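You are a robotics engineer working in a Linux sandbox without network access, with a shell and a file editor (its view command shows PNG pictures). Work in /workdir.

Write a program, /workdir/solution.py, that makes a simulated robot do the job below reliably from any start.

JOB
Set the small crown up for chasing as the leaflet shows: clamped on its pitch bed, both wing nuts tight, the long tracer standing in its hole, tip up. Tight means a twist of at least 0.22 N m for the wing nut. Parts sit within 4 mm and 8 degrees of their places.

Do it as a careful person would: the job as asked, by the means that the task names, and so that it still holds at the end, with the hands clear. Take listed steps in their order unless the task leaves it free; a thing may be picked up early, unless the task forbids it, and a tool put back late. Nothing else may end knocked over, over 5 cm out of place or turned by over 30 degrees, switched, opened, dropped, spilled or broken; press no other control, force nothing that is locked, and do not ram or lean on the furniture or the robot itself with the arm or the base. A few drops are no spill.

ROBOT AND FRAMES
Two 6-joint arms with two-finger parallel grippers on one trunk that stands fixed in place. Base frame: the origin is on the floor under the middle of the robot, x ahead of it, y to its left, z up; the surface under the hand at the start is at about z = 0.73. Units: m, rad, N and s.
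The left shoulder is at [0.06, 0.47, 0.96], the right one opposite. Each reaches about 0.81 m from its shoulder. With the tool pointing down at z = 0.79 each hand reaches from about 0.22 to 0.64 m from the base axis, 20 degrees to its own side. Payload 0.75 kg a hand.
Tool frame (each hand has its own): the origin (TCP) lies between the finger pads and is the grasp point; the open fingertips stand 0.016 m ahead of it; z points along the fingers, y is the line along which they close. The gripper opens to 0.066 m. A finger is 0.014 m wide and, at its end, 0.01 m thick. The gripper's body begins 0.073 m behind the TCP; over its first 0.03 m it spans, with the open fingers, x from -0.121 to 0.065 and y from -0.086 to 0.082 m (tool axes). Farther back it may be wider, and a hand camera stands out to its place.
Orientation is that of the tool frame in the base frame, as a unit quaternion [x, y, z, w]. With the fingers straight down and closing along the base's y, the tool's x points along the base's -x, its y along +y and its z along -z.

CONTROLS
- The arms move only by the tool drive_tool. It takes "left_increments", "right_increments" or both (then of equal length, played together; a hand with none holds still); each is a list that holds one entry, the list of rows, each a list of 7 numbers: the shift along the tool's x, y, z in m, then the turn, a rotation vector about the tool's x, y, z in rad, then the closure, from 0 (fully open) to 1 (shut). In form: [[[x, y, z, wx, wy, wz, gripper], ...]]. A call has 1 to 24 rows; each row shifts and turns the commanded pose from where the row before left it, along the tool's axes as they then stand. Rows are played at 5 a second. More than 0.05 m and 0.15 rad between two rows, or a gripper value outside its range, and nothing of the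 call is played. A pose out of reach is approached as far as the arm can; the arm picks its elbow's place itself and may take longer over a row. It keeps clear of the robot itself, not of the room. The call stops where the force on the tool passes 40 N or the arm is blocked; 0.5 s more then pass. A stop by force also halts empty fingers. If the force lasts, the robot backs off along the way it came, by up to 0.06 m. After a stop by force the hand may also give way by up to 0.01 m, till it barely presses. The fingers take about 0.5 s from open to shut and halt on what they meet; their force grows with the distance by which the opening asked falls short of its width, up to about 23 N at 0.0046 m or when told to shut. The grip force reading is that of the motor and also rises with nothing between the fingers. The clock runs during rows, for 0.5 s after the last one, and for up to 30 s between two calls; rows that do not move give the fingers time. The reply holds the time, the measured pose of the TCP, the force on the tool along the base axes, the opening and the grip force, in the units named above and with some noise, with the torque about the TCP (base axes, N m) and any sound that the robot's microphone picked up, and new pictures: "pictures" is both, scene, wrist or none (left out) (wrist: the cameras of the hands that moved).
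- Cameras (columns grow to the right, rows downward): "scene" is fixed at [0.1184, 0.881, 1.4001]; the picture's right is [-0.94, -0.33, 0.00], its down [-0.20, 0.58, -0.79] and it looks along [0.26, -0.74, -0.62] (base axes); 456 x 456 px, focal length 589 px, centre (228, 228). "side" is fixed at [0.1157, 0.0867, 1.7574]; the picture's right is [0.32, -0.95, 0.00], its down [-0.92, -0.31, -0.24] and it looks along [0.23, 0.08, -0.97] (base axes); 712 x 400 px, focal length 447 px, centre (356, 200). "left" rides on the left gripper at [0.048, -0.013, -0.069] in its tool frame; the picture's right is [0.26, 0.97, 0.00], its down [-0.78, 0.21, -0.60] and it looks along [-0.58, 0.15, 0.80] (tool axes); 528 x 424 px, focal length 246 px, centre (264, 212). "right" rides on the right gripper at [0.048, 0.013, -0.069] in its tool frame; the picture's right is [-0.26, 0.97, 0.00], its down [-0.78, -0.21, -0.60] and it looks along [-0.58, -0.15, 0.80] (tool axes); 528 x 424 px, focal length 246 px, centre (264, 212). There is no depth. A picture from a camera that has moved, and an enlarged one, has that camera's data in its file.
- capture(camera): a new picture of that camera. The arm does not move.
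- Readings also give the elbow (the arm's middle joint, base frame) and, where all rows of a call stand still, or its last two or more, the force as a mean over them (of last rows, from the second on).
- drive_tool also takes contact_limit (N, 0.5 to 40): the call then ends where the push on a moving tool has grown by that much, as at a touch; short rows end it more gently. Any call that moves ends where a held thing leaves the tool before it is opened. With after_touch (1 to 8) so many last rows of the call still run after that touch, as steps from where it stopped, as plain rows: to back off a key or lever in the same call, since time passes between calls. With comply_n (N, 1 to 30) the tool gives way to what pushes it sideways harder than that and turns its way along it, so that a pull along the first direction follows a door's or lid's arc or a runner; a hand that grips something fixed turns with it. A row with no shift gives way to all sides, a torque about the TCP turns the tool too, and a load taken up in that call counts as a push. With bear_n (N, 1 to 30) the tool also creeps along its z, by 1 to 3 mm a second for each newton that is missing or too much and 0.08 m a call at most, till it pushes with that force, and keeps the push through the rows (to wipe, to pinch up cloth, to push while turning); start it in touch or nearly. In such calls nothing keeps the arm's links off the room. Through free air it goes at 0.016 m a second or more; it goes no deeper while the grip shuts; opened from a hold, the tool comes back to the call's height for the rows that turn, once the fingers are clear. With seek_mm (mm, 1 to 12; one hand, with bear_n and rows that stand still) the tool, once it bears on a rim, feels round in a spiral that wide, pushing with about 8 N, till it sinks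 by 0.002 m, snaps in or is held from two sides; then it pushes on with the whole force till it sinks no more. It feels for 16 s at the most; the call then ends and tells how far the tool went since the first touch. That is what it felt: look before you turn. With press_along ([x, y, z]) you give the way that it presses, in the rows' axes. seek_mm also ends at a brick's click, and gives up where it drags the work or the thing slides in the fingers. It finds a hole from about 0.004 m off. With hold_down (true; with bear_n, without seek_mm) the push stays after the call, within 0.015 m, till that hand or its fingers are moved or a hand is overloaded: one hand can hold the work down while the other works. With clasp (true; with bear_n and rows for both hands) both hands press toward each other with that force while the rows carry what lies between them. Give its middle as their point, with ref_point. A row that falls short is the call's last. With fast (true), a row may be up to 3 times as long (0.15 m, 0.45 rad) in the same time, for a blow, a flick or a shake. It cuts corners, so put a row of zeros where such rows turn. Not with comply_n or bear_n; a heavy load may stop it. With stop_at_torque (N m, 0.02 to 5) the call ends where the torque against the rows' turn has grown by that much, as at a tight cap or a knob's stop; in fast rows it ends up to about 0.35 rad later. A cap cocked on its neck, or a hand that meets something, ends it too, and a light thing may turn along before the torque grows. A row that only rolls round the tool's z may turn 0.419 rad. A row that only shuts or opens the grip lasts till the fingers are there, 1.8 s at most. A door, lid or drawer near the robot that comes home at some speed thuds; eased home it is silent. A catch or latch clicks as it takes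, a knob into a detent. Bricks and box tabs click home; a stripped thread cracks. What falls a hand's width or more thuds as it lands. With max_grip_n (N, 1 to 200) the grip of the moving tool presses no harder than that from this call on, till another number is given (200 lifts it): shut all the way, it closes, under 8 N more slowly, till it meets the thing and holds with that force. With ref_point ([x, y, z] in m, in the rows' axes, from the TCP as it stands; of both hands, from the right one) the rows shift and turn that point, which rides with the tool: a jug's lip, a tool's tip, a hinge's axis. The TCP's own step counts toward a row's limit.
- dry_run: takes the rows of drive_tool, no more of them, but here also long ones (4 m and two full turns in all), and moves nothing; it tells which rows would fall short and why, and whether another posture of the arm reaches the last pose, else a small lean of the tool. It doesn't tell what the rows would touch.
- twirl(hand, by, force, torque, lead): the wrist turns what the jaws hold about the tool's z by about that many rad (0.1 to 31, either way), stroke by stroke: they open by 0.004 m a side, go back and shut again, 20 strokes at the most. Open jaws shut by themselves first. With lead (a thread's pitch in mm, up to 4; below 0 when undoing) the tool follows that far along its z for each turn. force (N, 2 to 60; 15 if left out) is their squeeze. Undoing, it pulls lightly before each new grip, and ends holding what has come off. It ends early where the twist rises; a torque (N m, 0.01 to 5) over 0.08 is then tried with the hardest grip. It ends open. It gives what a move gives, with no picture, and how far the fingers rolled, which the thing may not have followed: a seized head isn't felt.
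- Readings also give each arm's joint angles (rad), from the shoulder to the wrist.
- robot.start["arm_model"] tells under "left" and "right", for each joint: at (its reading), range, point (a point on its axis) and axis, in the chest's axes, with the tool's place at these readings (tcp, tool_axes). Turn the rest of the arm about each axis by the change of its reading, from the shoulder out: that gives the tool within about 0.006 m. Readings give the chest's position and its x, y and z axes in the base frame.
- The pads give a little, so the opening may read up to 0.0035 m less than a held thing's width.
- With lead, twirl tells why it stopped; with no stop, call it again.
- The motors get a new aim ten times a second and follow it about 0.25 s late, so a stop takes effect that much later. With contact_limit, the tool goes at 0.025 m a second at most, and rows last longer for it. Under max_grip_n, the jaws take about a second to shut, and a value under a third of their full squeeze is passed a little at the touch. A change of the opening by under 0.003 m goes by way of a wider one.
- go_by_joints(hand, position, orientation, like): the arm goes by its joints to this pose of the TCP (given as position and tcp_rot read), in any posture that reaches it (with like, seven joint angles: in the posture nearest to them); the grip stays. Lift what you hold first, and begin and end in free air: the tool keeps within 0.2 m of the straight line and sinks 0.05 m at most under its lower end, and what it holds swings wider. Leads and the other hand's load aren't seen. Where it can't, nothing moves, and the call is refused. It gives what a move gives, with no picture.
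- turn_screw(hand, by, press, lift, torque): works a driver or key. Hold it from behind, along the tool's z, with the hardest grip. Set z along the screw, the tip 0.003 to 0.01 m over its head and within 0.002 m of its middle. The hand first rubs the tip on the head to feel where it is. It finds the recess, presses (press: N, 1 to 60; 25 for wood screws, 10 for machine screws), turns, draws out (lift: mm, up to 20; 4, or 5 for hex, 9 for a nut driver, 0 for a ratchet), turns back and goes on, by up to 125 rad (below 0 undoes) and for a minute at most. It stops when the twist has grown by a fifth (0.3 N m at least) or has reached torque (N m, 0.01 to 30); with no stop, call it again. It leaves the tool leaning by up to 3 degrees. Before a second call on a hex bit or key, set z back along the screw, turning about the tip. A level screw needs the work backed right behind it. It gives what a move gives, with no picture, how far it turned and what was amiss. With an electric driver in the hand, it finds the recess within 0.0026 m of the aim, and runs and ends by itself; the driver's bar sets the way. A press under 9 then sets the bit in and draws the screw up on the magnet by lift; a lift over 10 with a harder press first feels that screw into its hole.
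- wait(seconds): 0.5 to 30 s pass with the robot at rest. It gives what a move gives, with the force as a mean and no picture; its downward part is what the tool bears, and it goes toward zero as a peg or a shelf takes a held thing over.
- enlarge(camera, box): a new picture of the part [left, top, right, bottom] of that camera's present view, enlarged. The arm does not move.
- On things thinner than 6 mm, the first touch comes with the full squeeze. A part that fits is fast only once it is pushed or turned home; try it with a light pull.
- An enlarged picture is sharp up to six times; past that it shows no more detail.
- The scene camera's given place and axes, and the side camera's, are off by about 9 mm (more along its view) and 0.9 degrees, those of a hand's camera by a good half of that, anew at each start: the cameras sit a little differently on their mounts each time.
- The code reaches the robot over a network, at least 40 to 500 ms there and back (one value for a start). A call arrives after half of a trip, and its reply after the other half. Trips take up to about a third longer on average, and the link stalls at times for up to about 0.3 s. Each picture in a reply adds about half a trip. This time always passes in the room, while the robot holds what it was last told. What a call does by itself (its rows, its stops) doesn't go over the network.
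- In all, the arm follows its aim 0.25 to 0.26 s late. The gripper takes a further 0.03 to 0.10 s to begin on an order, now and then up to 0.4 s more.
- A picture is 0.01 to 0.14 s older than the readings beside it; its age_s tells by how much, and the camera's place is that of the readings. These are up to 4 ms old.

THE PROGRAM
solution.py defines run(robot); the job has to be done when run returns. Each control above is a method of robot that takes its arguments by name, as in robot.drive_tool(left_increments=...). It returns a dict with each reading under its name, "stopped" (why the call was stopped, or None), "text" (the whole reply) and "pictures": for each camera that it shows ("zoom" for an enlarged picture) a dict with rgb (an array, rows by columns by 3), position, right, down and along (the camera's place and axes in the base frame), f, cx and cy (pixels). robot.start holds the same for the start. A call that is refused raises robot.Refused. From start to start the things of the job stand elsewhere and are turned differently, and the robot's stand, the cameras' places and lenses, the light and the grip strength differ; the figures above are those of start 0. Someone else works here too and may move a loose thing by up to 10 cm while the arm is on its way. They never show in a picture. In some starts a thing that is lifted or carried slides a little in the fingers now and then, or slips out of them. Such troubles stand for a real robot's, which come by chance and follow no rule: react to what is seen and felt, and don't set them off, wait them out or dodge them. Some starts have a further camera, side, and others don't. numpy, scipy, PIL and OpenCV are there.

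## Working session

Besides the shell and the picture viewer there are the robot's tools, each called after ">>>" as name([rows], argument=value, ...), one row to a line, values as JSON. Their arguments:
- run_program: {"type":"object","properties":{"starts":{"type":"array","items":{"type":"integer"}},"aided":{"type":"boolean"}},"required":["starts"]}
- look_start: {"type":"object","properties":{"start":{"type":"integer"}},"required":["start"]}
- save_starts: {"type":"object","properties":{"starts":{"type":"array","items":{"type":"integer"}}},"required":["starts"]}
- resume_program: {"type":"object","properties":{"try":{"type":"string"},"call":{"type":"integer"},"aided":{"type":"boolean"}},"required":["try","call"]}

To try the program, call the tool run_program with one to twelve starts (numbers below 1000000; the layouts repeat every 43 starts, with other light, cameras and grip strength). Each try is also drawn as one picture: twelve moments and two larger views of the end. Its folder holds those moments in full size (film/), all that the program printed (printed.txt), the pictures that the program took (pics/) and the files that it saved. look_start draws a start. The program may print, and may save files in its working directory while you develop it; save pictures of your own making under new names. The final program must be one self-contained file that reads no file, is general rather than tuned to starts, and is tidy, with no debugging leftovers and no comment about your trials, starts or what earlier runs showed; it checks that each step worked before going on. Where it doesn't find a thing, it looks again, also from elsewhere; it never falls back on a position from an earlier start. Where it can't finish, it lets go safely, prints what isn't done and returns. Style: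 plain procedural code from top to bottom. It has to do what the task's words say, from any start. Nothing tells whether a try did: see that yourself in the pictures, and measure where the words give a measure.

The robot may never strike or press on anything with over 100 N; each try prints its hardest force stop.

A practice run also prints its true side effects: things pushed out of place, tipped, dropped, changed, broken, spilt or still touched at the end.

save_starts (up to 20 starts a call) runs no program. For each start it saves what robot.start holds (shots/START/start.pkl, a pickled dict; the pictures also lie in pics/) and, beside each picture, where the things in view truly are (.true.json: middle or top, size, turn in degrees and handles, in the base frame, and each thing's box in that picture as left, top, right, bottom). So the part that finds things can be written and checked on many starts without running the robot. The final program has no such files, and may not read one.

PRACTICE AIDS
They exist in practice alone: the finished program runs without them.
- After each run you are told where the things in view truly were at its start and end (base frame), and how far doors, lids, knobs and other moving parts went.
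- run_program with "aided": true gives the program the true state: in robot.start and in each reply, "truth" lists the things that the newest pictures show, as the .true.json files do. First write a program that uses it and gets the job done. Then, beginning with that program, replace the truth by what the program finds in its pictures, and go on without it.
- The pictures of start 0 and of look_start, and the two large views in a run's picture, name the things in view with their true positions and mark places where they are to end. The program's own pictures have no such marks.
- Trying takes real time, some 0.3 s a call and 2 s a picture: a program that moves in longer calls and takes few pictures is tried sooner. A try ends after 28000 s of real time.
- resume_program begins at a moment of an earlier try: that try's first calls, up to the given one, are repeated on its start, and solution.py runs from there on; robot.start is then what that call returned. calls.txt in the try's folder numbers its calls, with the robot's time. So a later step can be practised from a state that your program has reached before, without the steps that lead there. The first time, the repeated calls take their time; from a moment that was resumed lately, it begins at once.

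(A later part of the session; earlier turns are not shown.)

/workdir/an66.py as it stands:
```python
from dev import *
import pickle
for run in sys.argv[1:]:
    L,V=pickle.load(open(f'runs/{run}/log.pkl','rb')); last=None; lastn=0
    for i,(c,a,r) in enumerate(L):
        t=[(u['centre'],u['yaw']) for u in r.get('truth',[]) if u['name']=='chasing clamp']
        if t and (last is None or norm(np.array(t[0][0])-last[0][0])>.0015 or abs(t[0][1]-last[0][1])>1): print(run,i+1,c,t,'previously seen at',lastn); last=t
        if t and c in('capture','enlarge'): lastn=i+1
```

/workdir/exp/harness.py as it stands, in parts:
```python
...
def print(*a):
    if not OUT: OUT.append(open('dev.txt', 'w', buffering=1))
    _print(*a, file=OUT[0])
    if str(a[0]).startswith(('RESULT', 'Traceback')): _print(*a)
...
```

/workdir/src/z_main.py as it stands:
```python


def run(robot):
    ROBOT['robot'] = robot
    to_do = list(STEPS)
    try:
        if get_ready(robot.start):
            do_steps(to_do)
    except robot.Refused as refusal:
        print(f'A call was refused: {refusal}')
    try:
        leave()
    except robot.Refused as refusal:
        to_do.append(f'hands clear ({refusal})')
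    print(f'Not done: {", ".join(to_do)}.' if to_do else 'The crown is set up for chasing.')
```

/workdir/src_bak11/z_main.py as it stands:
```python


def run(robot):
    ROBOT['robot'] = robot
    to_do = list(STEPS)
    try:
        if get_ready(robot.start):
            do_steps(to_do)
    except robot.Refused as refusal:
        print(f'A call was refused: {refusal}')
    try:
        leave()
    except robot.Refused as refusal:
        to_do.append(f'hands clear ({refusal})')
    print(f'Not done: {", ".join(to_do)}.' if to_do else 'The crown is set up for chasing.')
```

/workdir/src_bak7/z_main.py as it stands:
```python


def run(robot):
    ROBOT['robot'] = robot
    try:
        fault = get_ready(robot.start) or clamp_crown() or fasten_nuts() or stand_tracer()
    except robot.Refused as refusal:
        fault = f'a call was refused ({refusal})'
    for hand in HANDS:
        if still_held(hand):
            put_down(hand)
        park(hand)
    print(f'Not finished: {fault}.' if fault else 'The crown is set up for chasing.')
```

View /workdir/pics/m.png

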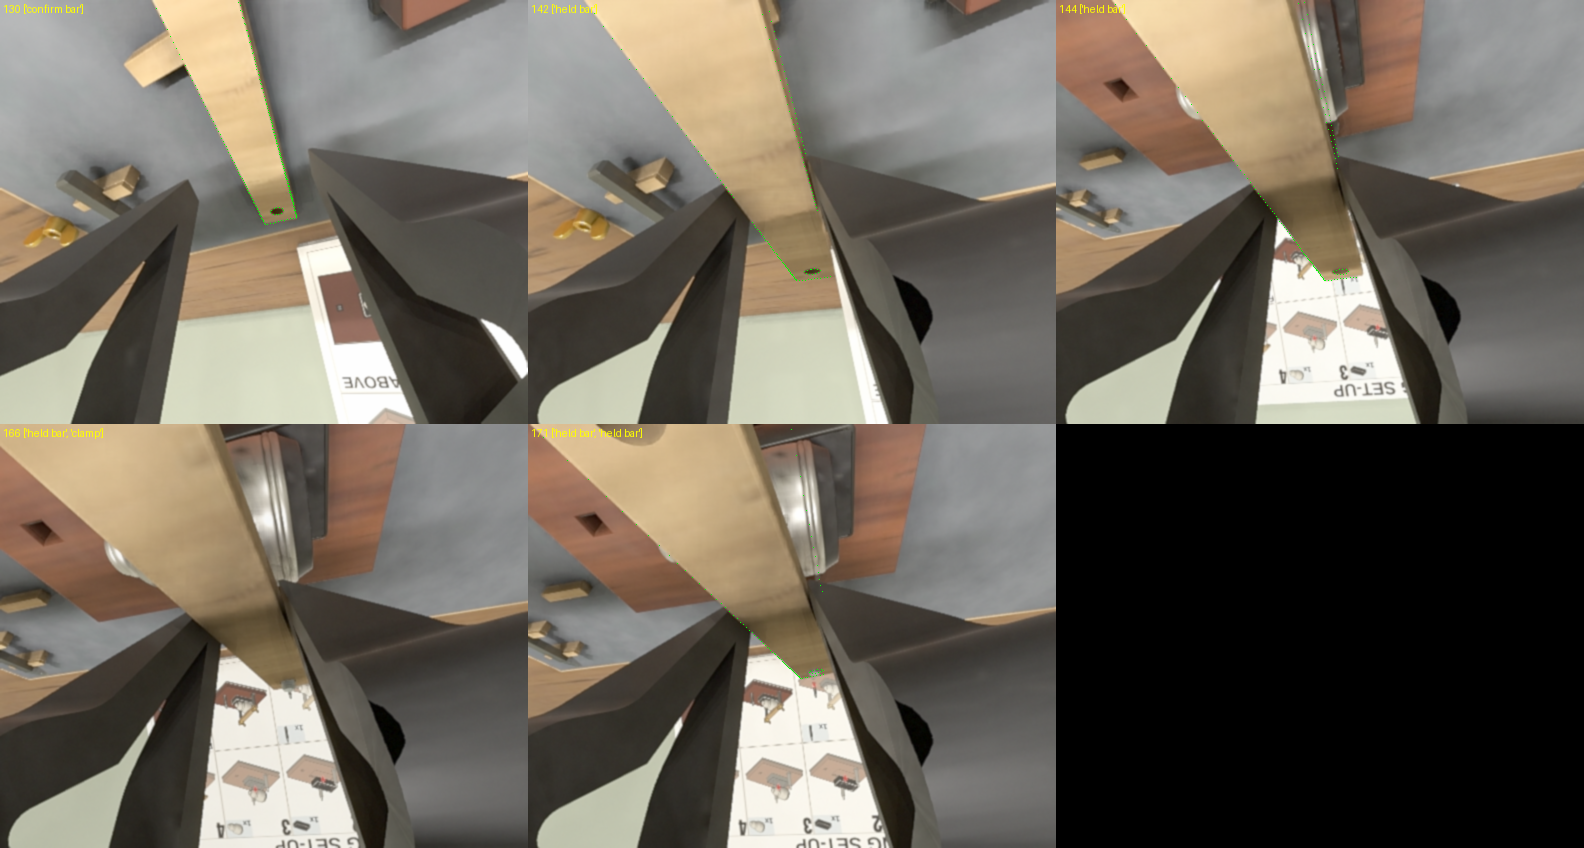

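```bash
cd /workdir; python3 - <<'E'
import glob,re,collections
rows=[];lost=collections.Counter();n=0;L=[]
for f in sorted(glob.glob('runs/04[2-68]_*/dev.txt')+glob.glob('runs/05*/dev.txt')):
    t=open(f).read().split('\n'); 
    if not any('RESULT' in l for l in t): continue
    n+=1; g=None
    for i,l in enumerate(t):
        m=re.search(r"plan bar \('(\w+)', 'g(\d+) w\d+R? l(\d+)>(\d+)'.*(True|False)",l)
        if m: g=m.groups()
        elif 'plan ' in l: g=None
        if g and g[4]=='True' and 'held True' in l and re.search(r' 1[45]\d\.\d?\s*\]',l) and 'lower' in ''.join(t[i+1:i+4]):
            e=re.search(r'T\[(.*?)\]',l); w=sum('wiggle' in x for x in t[i+1:i+4])
            if e: rows.append((int(g[1]),g[3],[float(x) for x in e.group(1).split()],w,f[5:18]))
        m=re.search(r'LOST (.*?) (\[.*\])',l)
        if m: L.append((m.group(1).split()[-1],m.group(2).replace(' ','').replace('.15.',''),'take' if 'TAKE FAILED' in t[i+1] else 'carry'))
print(n,len(rows))
import numpy as np
for name,sel in (('ends',lambda g:g<22),('others',lambda g:g>=22)):
    E=np.array([r[2] for r in rows if sel(r[0])]); print(name,len(E),'rms',np.sqrt((E**2).mean(0)).round(2),'max',np.abs(E).max(0),'wiggles',sum(r[3]>0 for r in rows if sel(r[0])))
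print([(r[0],r[1],r[2],r[3]) for r in rows if r[0]>=22 or abs(r[2][0])>1.5 or r[3]])
for k in ('bed','crown','bar','nut','tracer'): print(k,sum(l[0]==k and l[2]=='take' for l in L),[l[1] for l in L if l[0]==k and l[2]=='carry'])
E
```

```text
65 68
ends 63 rms [0.69 0.67 0.58] max [2.1 2.3 2. ] wiggles 2
others 5 rms [1.79 0.64 1.32] max [3.5 1.3 2.2] wiggles 1
[(16, '0', [-2.1, -0.0, 1.0], 0), (64, '15', [1.2, 0.0, -0.7], 0), (2, '30', [1.7, -0.8, 0.0], 0), (113, '15', [0.8, 0.0, -0.8], 0), (66, '15', [0.1, -0.1, -0.9], 0), (16, '0', [-1.8, -0.6, 0.7], 0), (15, '10', [-0.7, 0.9, -1.5], 1), (26, '20', [1.3, 1.3, 2.2], 0), (16, '0', [-1.8, -1.0, 0.4], 1), (35, '20', [3.5, 0.6, 1.4], 2)]
bed 1 ['[109.277]', '[140.248]']
crown 2 ['[9.129]', '[15.116]']
bar 2 ['[96.-124]', '[-6.-199]', '[55.-208]', '[33.-97]']
nut 3 ['[165.-295]', '[30.-7]', '[-94.-200]']
tracer 1 []
```

```bash
cd /workdir; ls; wc -l src/*.py; cat build.sh; cat rep.sh
```

```text
an1.py
an10.py
an11.py
an12.py
an13.py
an14.py
an15.py
an16.py
an17.py
an18.py
an19.py
an2.py
an20.py
an21.py
an22.py
an23.py
an24.py
an25.py
an26.py
an27.py
an28.py
an29.py
an3.py
an30.py
an31.py
an32.py
an33.py
an34.py
an35.py
an36.py
an37.py
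an38.py
an39.py
an4.py
an40.py
an41.py
an42.py
an43.py
an44.py
an45.py
an46.py
an47.py
an48.py
an49.py
an5.py
an50.py
an51.py
an52.py
an53.py
an54.py
an55.py
an56.py
an57.py
an58.py
an59.py
an6.py
an60.py
an61.py
an62.py
an63.py
an64.py
an65.py
an66.py
an67.py
an68.py
an69.py
an7.py
an70.py
an71.py
an72.py
an73.py
an74.py
an75.py
an8.py
an9.py
ba.py
bad1.pkl
build.sh
cams.pkl
col.pkl
cs.pkl
dev.py
devlib.py
e1.py
e_.py
ed.py
exp
exp1.py
exp2.py
final_v1.py
fit0.py
kin.py
mont.py
o.txt
o1.txt
o2.txt
pics
plan_a.txt
plan_b.txt
plot.py
refine.py
rep.sh
runs
shots
solution.py
src
src_bak10
src_bak11
src_bak5
src_bak6
src_bak7
src_bak8
src_bak9
start0
tab.py
tab2.py
vis0.py
vw.py
  149 src/a_geometry.py
   37 src/b_things.py
   96 src/c_fit.py
  144 src/d_arm.py
   81 src/e_room.py
  229 src/f_move.py
  200 src/g_look.py
  107 src/h_parts.py
  352 src/i_find.py
  152 src/j_plan.py
  258 src/k_handle.py
  116 src/l_nuts.py
   50 src/y_job.py
   15 src/z_main.py
 1986 total
#!/bin/bash
# usage: build.sh [main file]
cd /workdir; cat src/[a-y]_*.py ${@:-src/z_main.py} > solution.py
python3 -c "import ast;ast.parse(open('solution.py').read())" && wc -l solution.py
#!/bin/bash
# rep.sh NNN: unusual lines of each try of this run
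cd /workdir; for r in runs/$1_*; do echo == $r $(tail -1 $r/dev.txt | cut -c1-100); grep -E "FAIL|LOST|BACK|MOVED|DRAG|None|NONE|force|blocked|Error" $r/dev.txt | cut -c1-${3:-170} | head -${2:-10}; done; python3 an66.py $(cd runs; ls $1_*/log.pkl | xargs -n1 dirname) | grep -v " 1 go_by"
```

```bash
cd /workdir; cat src/a_geometry.py src/b_things.py src/c_fit.py src/d_arm.py src/e_room.py
```

```text
"""Sets the small crown up for chasing: bed, crown, bar, two wing nuts, tracer.

All places are kept in the work frame: the origin lies on the board under the middle of the clamp's base, y points
from the square hole toward the studs and z points up. Shapes are written in mm, everything else in m and rad.
"""
import itertools

import cv2
import numpy as np
from scipy.spatial import ConvexHull
from scipy.spatial.transform import Rotation

MM = 0.001
DEG = np.pi / 180
HANDS = ('left', 'right')
SIDE = {'left': -1, 'right': 1}
OTHER = {'left': 'right', 'right': 'left'}


# ---------------------------------------------------------------- poses

def shift(x=0.0, y=0.0, z=0.0):
    pose = np.eye(4)
    pose[:3, 3] = x, y, z
    return pose


def spin(axis, angle):
    """The turn about x, y or z (axis 0, 1 or 2)."""
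    pose = np.eye(4)
    i, j = (axis + 1) % 3, (axis + 2) % 3
    pose[i, i] = pose[j, j] = np.cos(angle)
    pose[j, i] = np.sin(angle)
    pose[i, j] = -pose[j, i]
    return pose


def to_pose(six):
    """The pose of a shift and a rotation vector."""
    pose = shift(*six[:3])
    pose[:3, :3] = cv2.Rodrigues(np.array(six[3:], float))[0]
    return pose


def to_six(pose):
    return np.r_[pose[:3, 3], Rotation.from_matrix(pose[:3, :3]).as_rotvec()]


def inv(pose):
    return np.linalg.inv(pose)


def norm(vectors):
    return np.linalg.norm(vectors, axis=-1)


def unit(vectors):
    return vectors / (norm(vectors)[..., None] + 1e-12)


def apply(pose, points):
    return np.asarray(points) @ pose[:3, :3].T + pose[:3, 3]


def nudged(pose, six):
    """The pose shifted, and turned about its own origin, along the outer axes."""
    return shift(*pose[:3, 3]) @ to_pose(six) @ shift(*-pose[:3, 3]) @ pose


def between(start, end):
    """The nudge that leads from one pose to another."""
    return np.r_[end[:3, 3] - start[:3, 3], Rotation.from_matrix(end[:3, :3] @ start[:3, :3].T).as_rotvec()]


# ---------------------------------------------------------------- shapes

def solid(points, drawn=True):
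    """The convex body round these points: its faces, and its edges with the normals of the two faces at each."""
    hull = ConvexHull(np.array(points, float) * MM)
    faces = hull.equations
    i, k = np.nonzero(hull.neighbors > np.arange(len(faces))[:, None])
    j = hull.neighbors[i, k]
    bend = (faces[i, :3] * faces[j, :3]).sum(1)
    ends = [hull.points[hull.simplices[i, (k + n) % 3]] for n in (1, 2)]
    edges = np.stack(ends + [faces[i, :3], faces[j, :3]], 1)
    keep = (bend < 0.99999) & drawn
    return dict(faces=np.unique(faces.round(7), axis=0), edges=edges[keep], sharp=bend[keep] < 0.8,
                corners=hull.points[hull.vertices])


def block(xs, ys, zs, drawn=True):
    return solid([(x, y, z) for x in xs for y in ys for z in zs], drawn)


def circle(radius, z, x=0, y=0):
    angles = np.arange(24) * 15 * DEG
    return np.c_[x + 1.006 * radius * np.cos(angles), y + 1.006 * radius * np.sin(angles), np.full(24, z)]


def lathed(profile, x=0, y=0, drawn=True):
    return solid(np.vstack([circle(radius, z, x, y) for radius, z in profile]), drawn)


def rim(loop, normal=(0, 0, 1)):
    """The rim of a hole in a face."""
    loop = np.array(loop, float) * MM
    normals = np.tile(normal, (len(loop), 1))
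    return dict(faces=None, edges=np.stack([loop, np.roll(loop, -1, 0), normals, normals], 1),
                sharp=np.ones(len(loop), bool), corners=loop)


def oblong(xs, ys, z):
    return [(xs[0], ys[0], z), (xs[1], ys[0], z), (xs[1], ys[1], z), (xs[0], ys[1], z)]


def behind(points, eye, shape, pose, margin=-0.0001):
    """Which of the points the shape hides from the eye."""
    points, eye = apply(inv(pose), points), apply(inv(pose), eye)
    hidden = np.zeros(len(points), bool)
    for part in shape:
        faces = part['faces']
        if faces is not None:
            at_point = points @ faces[:, :3].T + faces[:, 3] - margin
            at_eye = faces[:, :3] @ eye + faces[:, 3] - margin
            crossing = at_point / (at_point - at_eye + 1e-15)
            enters = np.where(at_point > 0, np.where(at_eye < 0, crossing, 2), 0).max(1)
            leaves = np.where((at_point <= 0) & (at_eye > 0), crossing, 1).min(1)
            hidden |= enters < leaves
    return hidden


def outline(shape, pose, eye, spacing):
    """Points on the edges seen from the eye, about `spacing` rad apart, each with the way across the edge."""
    near = apply(inv(pose), eye)
    edges = np.concatenate([part['edges'] for part in shape])
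    sharp = np.concatenate([part['sharp'] for part in shape])
    facing = ((near - edges[:, :1]) * edges[:, 2:]).sum(2) > 0
    edges = edges[(facing[:, 0] != facing[:, 1]) | (facing.all(1) & sharp)]
    along, sight = edges[:, 1] - edges[:, 0], near - edges[:, :2].mean(1)
    lengths = norm(np.cross(along, sight)) / (sight ** 2).sum(1) / spacing
    ends = np.r_[0, np.cumsum(lengths)]
    steps = np.arange(0.5, ends[-1], max(1, ends[-1] / 4000))
    i = np.searchsorted(ends, steps) - 1
    points = edges[i, 0] + along[i] * ((steps - ends[i]) / lengths[i])[:, None]
    across = unit(np.cross(along[i], near - points))
    across *= np.where((across * (edges[i, 2] + edges[i, 3])).sum(1) < 0, -1, 1)[:, None]
    points, across = apply(pose, points), across @ pose[:3, :3].T
    seen = ~behind(points, eye, shape, pose)
    return points[seen], across[seen]


# ---------------------------------------------------------------- the things of the job

STUDS = ((-68.0, 46.0), (68.0, 46.0))
BASE = [block((-85, 85), (-120, 120), (8.1, 31.6)),
        block((-87, 87), (-122, 122), (0, 8.1), drawn=False),
        rim(oblong((-30.6, 30.6), (-32.7, 82.8), 31.7)),
        rim(oblong((-7.4, 7.4), (-92.4, -77.6), 31.7))]
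BASE += [lathed(profile, x, y) for x, y in STUDS for profile in (
    ((11.8, 31.6), (11.8, 36.4)), ((7.8, 36.4), (7.8, 103.1)), ((3.95, 103.1), (3.95, 122.3), (2.95, 123.8)))]
BED = [block((-27.8, 27.8), (-54.8, 54.8), (0.3, 29.7))]
CROWN = [lathed(profile) for profile in (
    ((1, -47), (9, -43), (10.5, -41), (12.5, -37), (13, -35)),
    ((13, -35), (18.5, -30), (21, -22), (20.5, -14), (19, -10)),
    ((19, -10), (21.5, -7), (20, -3)),
    ((20, -3), (24.5, 2), (28.7, 13), (29, 25), (28.5, 36), (27.5, 41), (24, 47)))]
BAR = [block((-82.5, 82.5), (-12, 12), (0, 11.7)), block((-25, 25), (-10, 10), (-3, 0), drawn=False),
       rim(circle(4.5, 11.8, -68.3)), rim(circle(4.5, 11.8, 68.3))]
WING = ((8.5, 3), (18.1, 8.1), (19.1, 10.1), (20.4, 18.4), (19.4, 20.9), (16.7, 21.9), (13, 21.9), (11, 20.6), (7, 12))
NUT = [lathed(((9.35, 0), (7.4, 12.1))), rim(circle(4.35, 12.2))]
NUT += [solid([(side * r, y, z) for r, z in WING for y in (-1.9, 1.9)]) for side in (-1, 1)]
TRACER = [block((-4.9, 4.9), (-4.9, 4.9), (-47.3, 26)),
          solid(oblong((-4.9, 4.9), (-4.9, 4.9), 26) + oblong((-0.4, 0.4), (-4.6, 4.6), 47.7))]
BOARD_X, BOARD_Y, TABLE_Z = (-150, 220), (-370, 370), -15
STANDS = [block((x - 5, x + 5), (-210, -170), (0, 12)) for x in (-25, 65)]
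STANDS += [block((x - 4, x + 4), (-307, -263), (0, 18)) for x in (107, 152)]
STANDS += [block((-75, -5), (y - 5, y + 5), (0, 20)) for y in (228.5, 279)]

FINGER = [[(x, y, z) for z, xs, ys in sections for x in xs for y in ys] for sections in (
    ((16, (-1.3, 8.7), (0, 1.4)), (-28, (-19, 16), (3, 21))),
    ((-28, (-19, 16), (3, 22)), (-58, (-31, 26), (4, 27))))]
FINGERS = [[solid(np.array(piece) * (1, side, 1)) for piece in FINGER] for side in (-1, 1)]


def fingers_at(pose, gap):
    return [(shape, pose @ shift(y=side * gap / 2)) for side, shape in zip((-1, 1), FINGERS)]


# ---------------------------------------------------------------- fitting shapes to pictures

def project(view, points):
    local = apply(inv(view['camera']), points)
    depth = np.maximum(local[..., 2:], 0.001)
    return local[..., :2] / depth * view['f'] + view['centre']


def sample(image, pixels):
    pixels = pixels.astype(np.float32)
    return cv2.remap(image, pixels[..., 0], pixels[..., 1], cv2.INTER_LINEAR, borderMode=cv2.BORDER_REPLICATE)


def make_view(picture, camera):
    """A picture made ready for fitting: its brightness and two colour differences, and the camera's pose."""
    rgb = cv2.GaussianBlur(picture['rgb'].astype(np.float32), (0, 0), 0.7)
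    mix = np.float32([[0.33, 0.33, 0.33], [1.2, -1.2, 0], [0.6, 0.6, -1.2]])
    return dict(rgb=rgb, tones=rgb @ mix.T, f=picture['f'], camera=camera, hiding=[],
                centre=np.array([picture['cx'], picture['cy']]) - 0.5)


def in_sight(view, points, border=2):
    """Which of the points lie in the picture with nothing known in front of them."""
    pixels = project(view, points)
    seen = ((pixels > border) & (pixels < np.array(view['rgb'].shape[1::-1]) - border - 1)).all(1)
    for shape, pose in view['hiding']:
        seen[seen] = ~behind(points[seen], view['camera'][:3, 3], shape, pose, 0.0006)
    return seen


def edge_points(view, shape, pose, spacing=4):
    """The shape's visible edge points, their pixels, their normals there, and how a nudge moves them along these."""
    camera = view['camera']
    points, across = outline(shape, pose, camera[:3, 3], spacing / view['f'])
    seen = in_sight(view, points)
    points, across = points[seen], across[seen]
    flat = across @ camera[:3, :2]
    scale = view['f'] / ((points - camera[:3, 3]) @ camera[:3, 2]) / norm(flat)
    slopes = np.c_[across, np.cross(points - pose[:3, 3], across)] * scale[:, None]
    return project(view, points), unit(flat), slopes


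def edge_peaks(view, pixels, normals, reach):
    """The places and strengths of the picture's edges within reach (px) across each edge point."""
    steps = np.arange(-reach - 1, reach + 1.1, 0.5)
    profile = sample(view['tones'], pixels[:, None] + normals[:, None] * steps[:, None])
    change = norm(profile[:, 2:] - profile[:, :-2])
    before, here, after = change[:, :-2], change[:, 1:-1], change[:, 2:]
    peak = (here >= before) & (here > after)
    places = steps[2:-2] + peak * 0.25 * (before - after) / np.minimum(before - 2 * here + after, -1e-6)
    return places, peak * here ** 2 / (here ** 2 + 8 ** 2)


def fit(view, shape, pose, spread, reaches):
    """Moves the shape, within the covariance `spread`, onto the edges in the view.

    Returns its pose, the share of its visible edges that were found (overall, and in the worst direction), and what
    the picture tells of the pose (information).
    """
    prior, total = np.linalg.inv(spread), np.zeros(6)
    for reach in reaches:
        pixels, normals, slopes = edge_points(view, shape, pose)
        if len(pixels) < 12:
            return pose, (0.0, 0.0), np.zeros((6, 6))
        places, strengths = edge_peaks(view, pixels, normals, reach)
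        step = np.zeros(6)
        for width in np.geomspace(reach / 2, max(reach / 6, 0.6), 7):
            weights = strengths * np.exp(-0.5 * ((places - (slopes @ step)[:, None]) / width) ** 2)
            support = weights.sum(1)
            offsets = (weights * places).sum(1) / (support + 1e-9)
            support = support / (support + 0.15)
            weighted = slopes.T * support / (8 * width ** 2)
            step = np.linalg.solve(weighted @ slopes + prior, weighted @ offsets - prior @ total)
        pose, total = nudged(pose, step), total + step
    shares = np.linalg.solve(normals.T @ normals + 0.5 * np.eye(2), normals.T * support @ normals)
    return pose, (support.mean(), np.linalg.eigvals(shares).real.min()), weighted @ slopes


def best_slide(view, shape, pose, reach):
    """The slide of the shape's outline over the picture, up to `reach` px, that meets most edges, and its score."""
    if 'edges' not in view:
        dx, dy = (cv2.Sobel(view['tones'], -1, *order) / 8 for order in ((1, 0), (0, 1)))
        change = np.stack([norm(dx * np.cos(a) + dy * np.sin(a)) for a in np.arange(8) * np.pi / 8])
        aligned = (change / (change.max(0) + 1e-6)) ** 4 * change ** 2 / (change ** 2 + 8 ** 2)
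        view['edges'] = np.pad([cv2.GaussianBlur(layer, (0, 0), 1.0) for layer in aligned],
                               ((0, 0), (80, 80), (80, 80)), constant_values=0.1)
    pixels, normals, _ = edge_points(view, shape, pose)
    if len(pixels) < 8:
        return np.zeros(2), 0.0
    layers = np.round(np.arctan2(normals[:, 1], normals[:, 0]) / np.pi * 8).astype(int) % 8
    votes = sum(view['edges'][layer, v - reach:v + reach + 1, u - reach:u + reach + 1]
                for layer, (u, v) in zip(layers, np.round(pixels).astype(int) + 80)) / len(pixels)
    v, u = np.unravel_index(votes.argmax(), votes.shape)
    return np.array([u - reach, v - reach]), votes.max()


# ---------------------------------------------------------------- the arms: kinematics and calibration

UPPER, CRANK, FOREARM, WRIST = 0.3, 0.06, 0.3, 0.2
LOWEST = np.array([-2.9, -1.7, 0.52, -2.85, 0.25, -2.92])
HIGHEST = np.array([2.9, 1.22, 2.95, 2.85, 2.1, 2.92])
DOWN = np.diag([-1.0, 1, -1, 1])
# How far off may be: the six joints' zeros, the hand's camera on its mount, and the arm's foot in the work frame.
DOUBT = np.r_[0.06, 0.01, 0.01, 0.05, 0.04, 0.04, [0.006] * 3, [0.009] * 3, 0.03, 0.03, 0.006, 0.001, 0.001]
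WOBBLE = np.diag([0.0004] * 3 + [0.0015] * 3) ** 2

ARMS = {}
NOW = {}


def links(hand, angles):
    """The frames of the six joints and of the tool, from the shoulder."""
    side = SIDE[hand]
    frames = [spin(2, side * angles[0])]
    for step in (spin(1, angles[1]), shift(CRANK, 0, UPPER) @ spin(1, angles[2]),
                 shift(z=FOREARM) @ spin(2, side * angles[3]), spin(1, angles[4]), spin(2, side * angles[5]),
                 shift(z=WRIST)):
        frames.append(frames[-1] @ step)
    return frames


def solve_angles(hand, poses):
    """The joint angles that bring the tool to poses given from the shoulder; the arm is straight where too far."""
    wrist = poses[..., :3, 3] - WRIST * poses[..., :3, 2]
    upper, crank = np.hypot(UPPER, CRANK), np.arctan2(CRANK, UPPER)
    bend = np.arccos(np.clip((norm(wrist) ** 2 - upper ** 2 - FOREARM ** 2) / (2 * upper * FOREARM), -1, 1))
    heading = np.arctan2(wrist[..., 1], wrist[..., 0])
    lean = (np.arctan2(norm(wrist[..., :2]), wrist[..., 2])
            - np.arctan2(FOREARM * np.sin(bend), upper + FOREARM * np.cos(bend)))
    along = np.stack([np.sin(lean + bend) * np.cos(heading), np.sin(lean + bend) * np.sin(heading),
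                      np.cos(lean + bend)], -1)
    across = np.stack([-np.sin(heading), np.cos(heading), 0 * heading], -1)
    rest = np.stack([np.cross(across, along), across, along], -2) @ poses[..., :3, :3]
    side = SIDE[hand]
    return np.stack([side * heading, lean - crank, bend + crank, side * np.arctan2(rest[..., 1, 2], rest[..., 0, 2]),
                     np.arccos(np.clip(rest[..., 2, 2], -1, 1)), side * np.arctan2(rest[..., 2, 1], -rest[..., 2, 0])],
                    -1)


def read_angles(hand):
    return np.array(NOW[hand + '_joint angles'])[[0, 1, 3, 4, 5, 6]]


def read_tool(hand):
    """The tool's pose as the motors tell it, from the shoulder."""
    pose = shift(*(NOW[hand + '_position'] - ARMS[hand]['shoulder']))
    pose[:3, :3] = Rotation.from_quat(NOW[hand + '_tcp_rot']).as_matrix()
    return pose


def read_camera(hand, picture):
    pose = shift(*(picture['position'] - ARMS[hand]['shoulder']))
    pose[:3, :3] = Rotation.from_matrix(np.array([picture[k] for k in ('right', 'down', 'along')]).T).as_matrix()
    return pose


def foot(hand, errors):
    return nudged(ARMS[hand]['foot'], np.r_[errors[12:], 0])


def heading(hand, place):
    """The way from the arm's shoulder to a place, as an angle in the work frame."""
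    x, y = np.asarray(place)[:2] - ARMS[hand]['foot'][:2, 3]
    return np.arctan2(y, x)


def true_tool(hand, angles):
    """Where the tool truly is, in the work frame, when the joints read these angles."""
    errors = ARMS[hand]['errors']
    return foot(hand, errors) @ links(hand, angles + errors[:6])[-1]


def tool(hand):
    angles = read_angles(hand)
    return true_tool(hand, angles) @ inv(links(hand, angles)[-1]) @ read_tool(hand)


def angles_for(hand, poses):
    """The joint readings at which the tool truly has these poses in the work frame."""
    errors = ARMS[hand]['errors']
    return solve_angles(hand, inv(foot(hand, errors)) @ poses) - errors[:6]


def in_range(angles):
    return ((angles > LOWEST) & (angles < HIGHEST)).all(-1)


def mount(hand):
    """The hand's camera in the tool's frame."""
    return ARMS[hand]['mount'] @ to_pose(ARMS[hand]['errors'][6:12])


def true_camera(hand, shot, errors):
    """The camera's true pose for a shot: the joint readings, and the camera as read in the tool's frame at them."""
    angles, camera = shot
    return foot(hand, errors) @ links(hand, angles + errors[:6])[-1] @ camera @ to_pose(errors[6:12])


def camera_slopes(hand, shot):
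    """The camera's pose, and how each of the arm's errors moves it, as a motion about the work frame's origin."""
    errors = ARMS[hand]['errors']
    camera = true_camera(hand, shot, errors)
    moves = [true_camera(hand, shot, errors + step) @ inv(camera) for step in np.eye(len(errors)) * 1e-6]
    return camera, np.array([[*move[:3, 3], move[2, 1], move[0, 2], move[1, 0]] for move in moves]).T / 1e-6


def learn_errors(hand):
    """Finds the arm's errors from all its sightings of the base."""
    arm = ARMS[hand]
    for turn in range(2):
        information, pull = np.diag(DOUBT ** -2), -arm['errors'] / DOUBT ** 2
        for shot, seen, weight in arm['sightings']:
            camera, slopes = camera_slopes(hand, shot)
            miss = to_six(seen @ inv(camera))
            if turn:
                weight = weight / (1 + (miss @ weight @ miss / 25) ** 2)
            information, pull = information + slopes.T @ weight @ slopes, pull + slopes.T @ weight @ miss
        arm['spread'] = np.linalg.inv(information)
        arm['errors'] = arm['errors'] + arm['spread'] @ pull


def note_sighting(hand, shot, seen, information):
    weight = np.linalg.inv(np.linalg.inv(information + 1e-3 * np.eye(6)) + WOBBLE)
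    sightings = ARMS[hand]['sightings']
    sightings.append((shot, seen, weight))
    del sightings[12:-12]
    learn_errors(hand)


def set_up_arms(start):
    NOW.update(start)
    for hand in HANDS:
        ARMS[hand] = arm = dict(shoulder=start['chest position'] + np.array([0.06, -0.47 * SIDE[hand], 0]),
                                errors=np.zeros(len(DOUBT)), spread=np.diag(DOUBT ** 2), sightings=[],
                                grip=0.0, held=None, trim=np.zeros(6), tied_trim=np.zeros(6), adrift=True)
        arm['foot'] = shift(*arm['shoulder'])
        arm['aim'] = read_tool(hand)
        arm['mount'] = inv(read_tool(hand)) @ read_camera(hand, start['pictures'][hand])


# ---------------------------------------------------------------- keeping clear

ROOM = [block(BOARD_X, BOARD_Y, (-60, 0)), block((-150, 700), (-900, 900), (-90, TABLE_Z)),
        block((-150, 700), (440, 900), (-90, 130)),
        solid([(x, y, z) for x, z in ((228, TABLE_Z), (360, 250), (450, TABLE_Z)) for y in (-300, 300)])]
ROUND_STUDS = [lathed(((7.5, 103), (7.5, 123.8)), x, y) for x, y in STUDS]
TRUNK = [solid([(x, y, z) for x, z in ((0, 600), (170, 600), (170, 865), (150, 930), (100, 960), (0, 960))
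                for y in (-700, 700)])]
TRUNK += [block((0, 135), (y - 100, y + 100), (900, 1050)) for y in (-470, 470)]
THINGS = {}
# The bench's frame is the work frame as it was before anything moved the clamp.
PLACES = {'bench': np.eye(4)}


def skin(corners, spacing):
    """Points all over the six-sided body with these eight corners (mm)."""
    corners = np.array(corners, float).reshape(2, 2, 2, 3)
    counts = [int(norm(np.diff(corners, axis=axis)).max() / spacing) + 2 for axis in range(3)]
    shares = [np.linspace((1, 0), (0, 1), count) for count in counts]
    points = np.einsum('ai,bj,ck,ijkd->abcd', *shares, corners)
    outer = np.ones(counts, bool)
    outer[1:-1, 1:-1, 1:-1] = False
    return points[outer] * MM


def box_skin(xs, ys, zs, spacing=14):
    return skin([(x, y, z) for x in xs for y in ys for z in zs], spacing)


FINGER_SKIN = np.vstack([skin([(x, y, z) for z, xs, ys in ((16, (-7, 7), (0, 10)), (-28, (-19, 16), (0, 21)))
                               for x in xs for y in ys], 8), skin(FINGER[1], 8)])
BODY_SKIN = np.vstack([box_skin((-25, 25), (-86, 86), (-88, -72), 11), box_skin((-32, 32), (-86, 86), (-135, -88), 12),
                       box_skin((-35, 35), (-35, 35), (-235, -135), 24), box_skin((25, 65), (-26, 26), (-92, -66), 11),
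                       box_skin((-121, -35), (-32, 32), (-150, -88))])


def hand_skin(gap):
    return np.vstack([BODY_SKIN, FINGER_SKIN + (0, gap / 2, 0), FINGER_SKIN * (1, -1, 1) - (0, gap / 2, 0)])


def shape_skin(shape):
    """Points on a thing's outside: its corners, and more along its long edges."""
    points = [part['corners'][::1 + len(part['corners']) // 40] for part in shape if part['faces'] is not None]
    for edge in np.concatenate([part['edges'] for part in shape]):
        if norm(edge[1] - edge[0]) > 0.02:
            points.append(np.linspace(edge[0], edge[1], int(norm(edge[1] - edge[0]) / 0.008)))
    return np.vstack(points)


def obstacles(but=None):
    """The convex parts of all that stands about, each with its box in the work frame."""
    bodies = [(BASE + ROUND_STUDS, np.eye(4)), (ROOM + STANDS, PLACES['bench']),
              (TRUNK, ARMS['left']['foot'] @ shift(*-ARMS['left']['shoulder']))]
    bodies += [(thing['shape'], thing['pose']) for thing in THINGS.values()
               if thing is not but and thing['pose'] is not None]
    return [part for shape, pose in bodies for part in placed_parts(shape, pose)]


def placed_parts(shape, pose):
    corners = [(part['faces'], apply(pose, part['corners'])) for part in shape if part['faces'] is not None]
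    return [(faces @ inv(pose), points.min(0), points.max(0)) for faces, points in corners]


def clearance(points, parts, enough=0.03):
    """How near the points come to the parts, up to `enough`."""
    low, high, nearest = points.min(0) - enough, points.max(0) + enough, enough
    for faces, part_low, part_high in parts:
        if (part_low < high).all() and (part_high > low).all():
            near = points[((points > part_low - enough) & (points < part_high + enough)).all(1)]
            if len(near):
                nearest = min(nearest, (near @ faces[:, :3].T + faces[:, 3]).max(1).min())
    return nearest


def moving_skin(hand):
    """The hand as it is now, with what it holds."""
    held = ARMS[hand]['held']
    points = hand_skin(NOW[hand + '_finger_gap'])
    return points if held is None else np.vstack([points, apply(held['in_hand'], shape_skin(held['shape']))])
```

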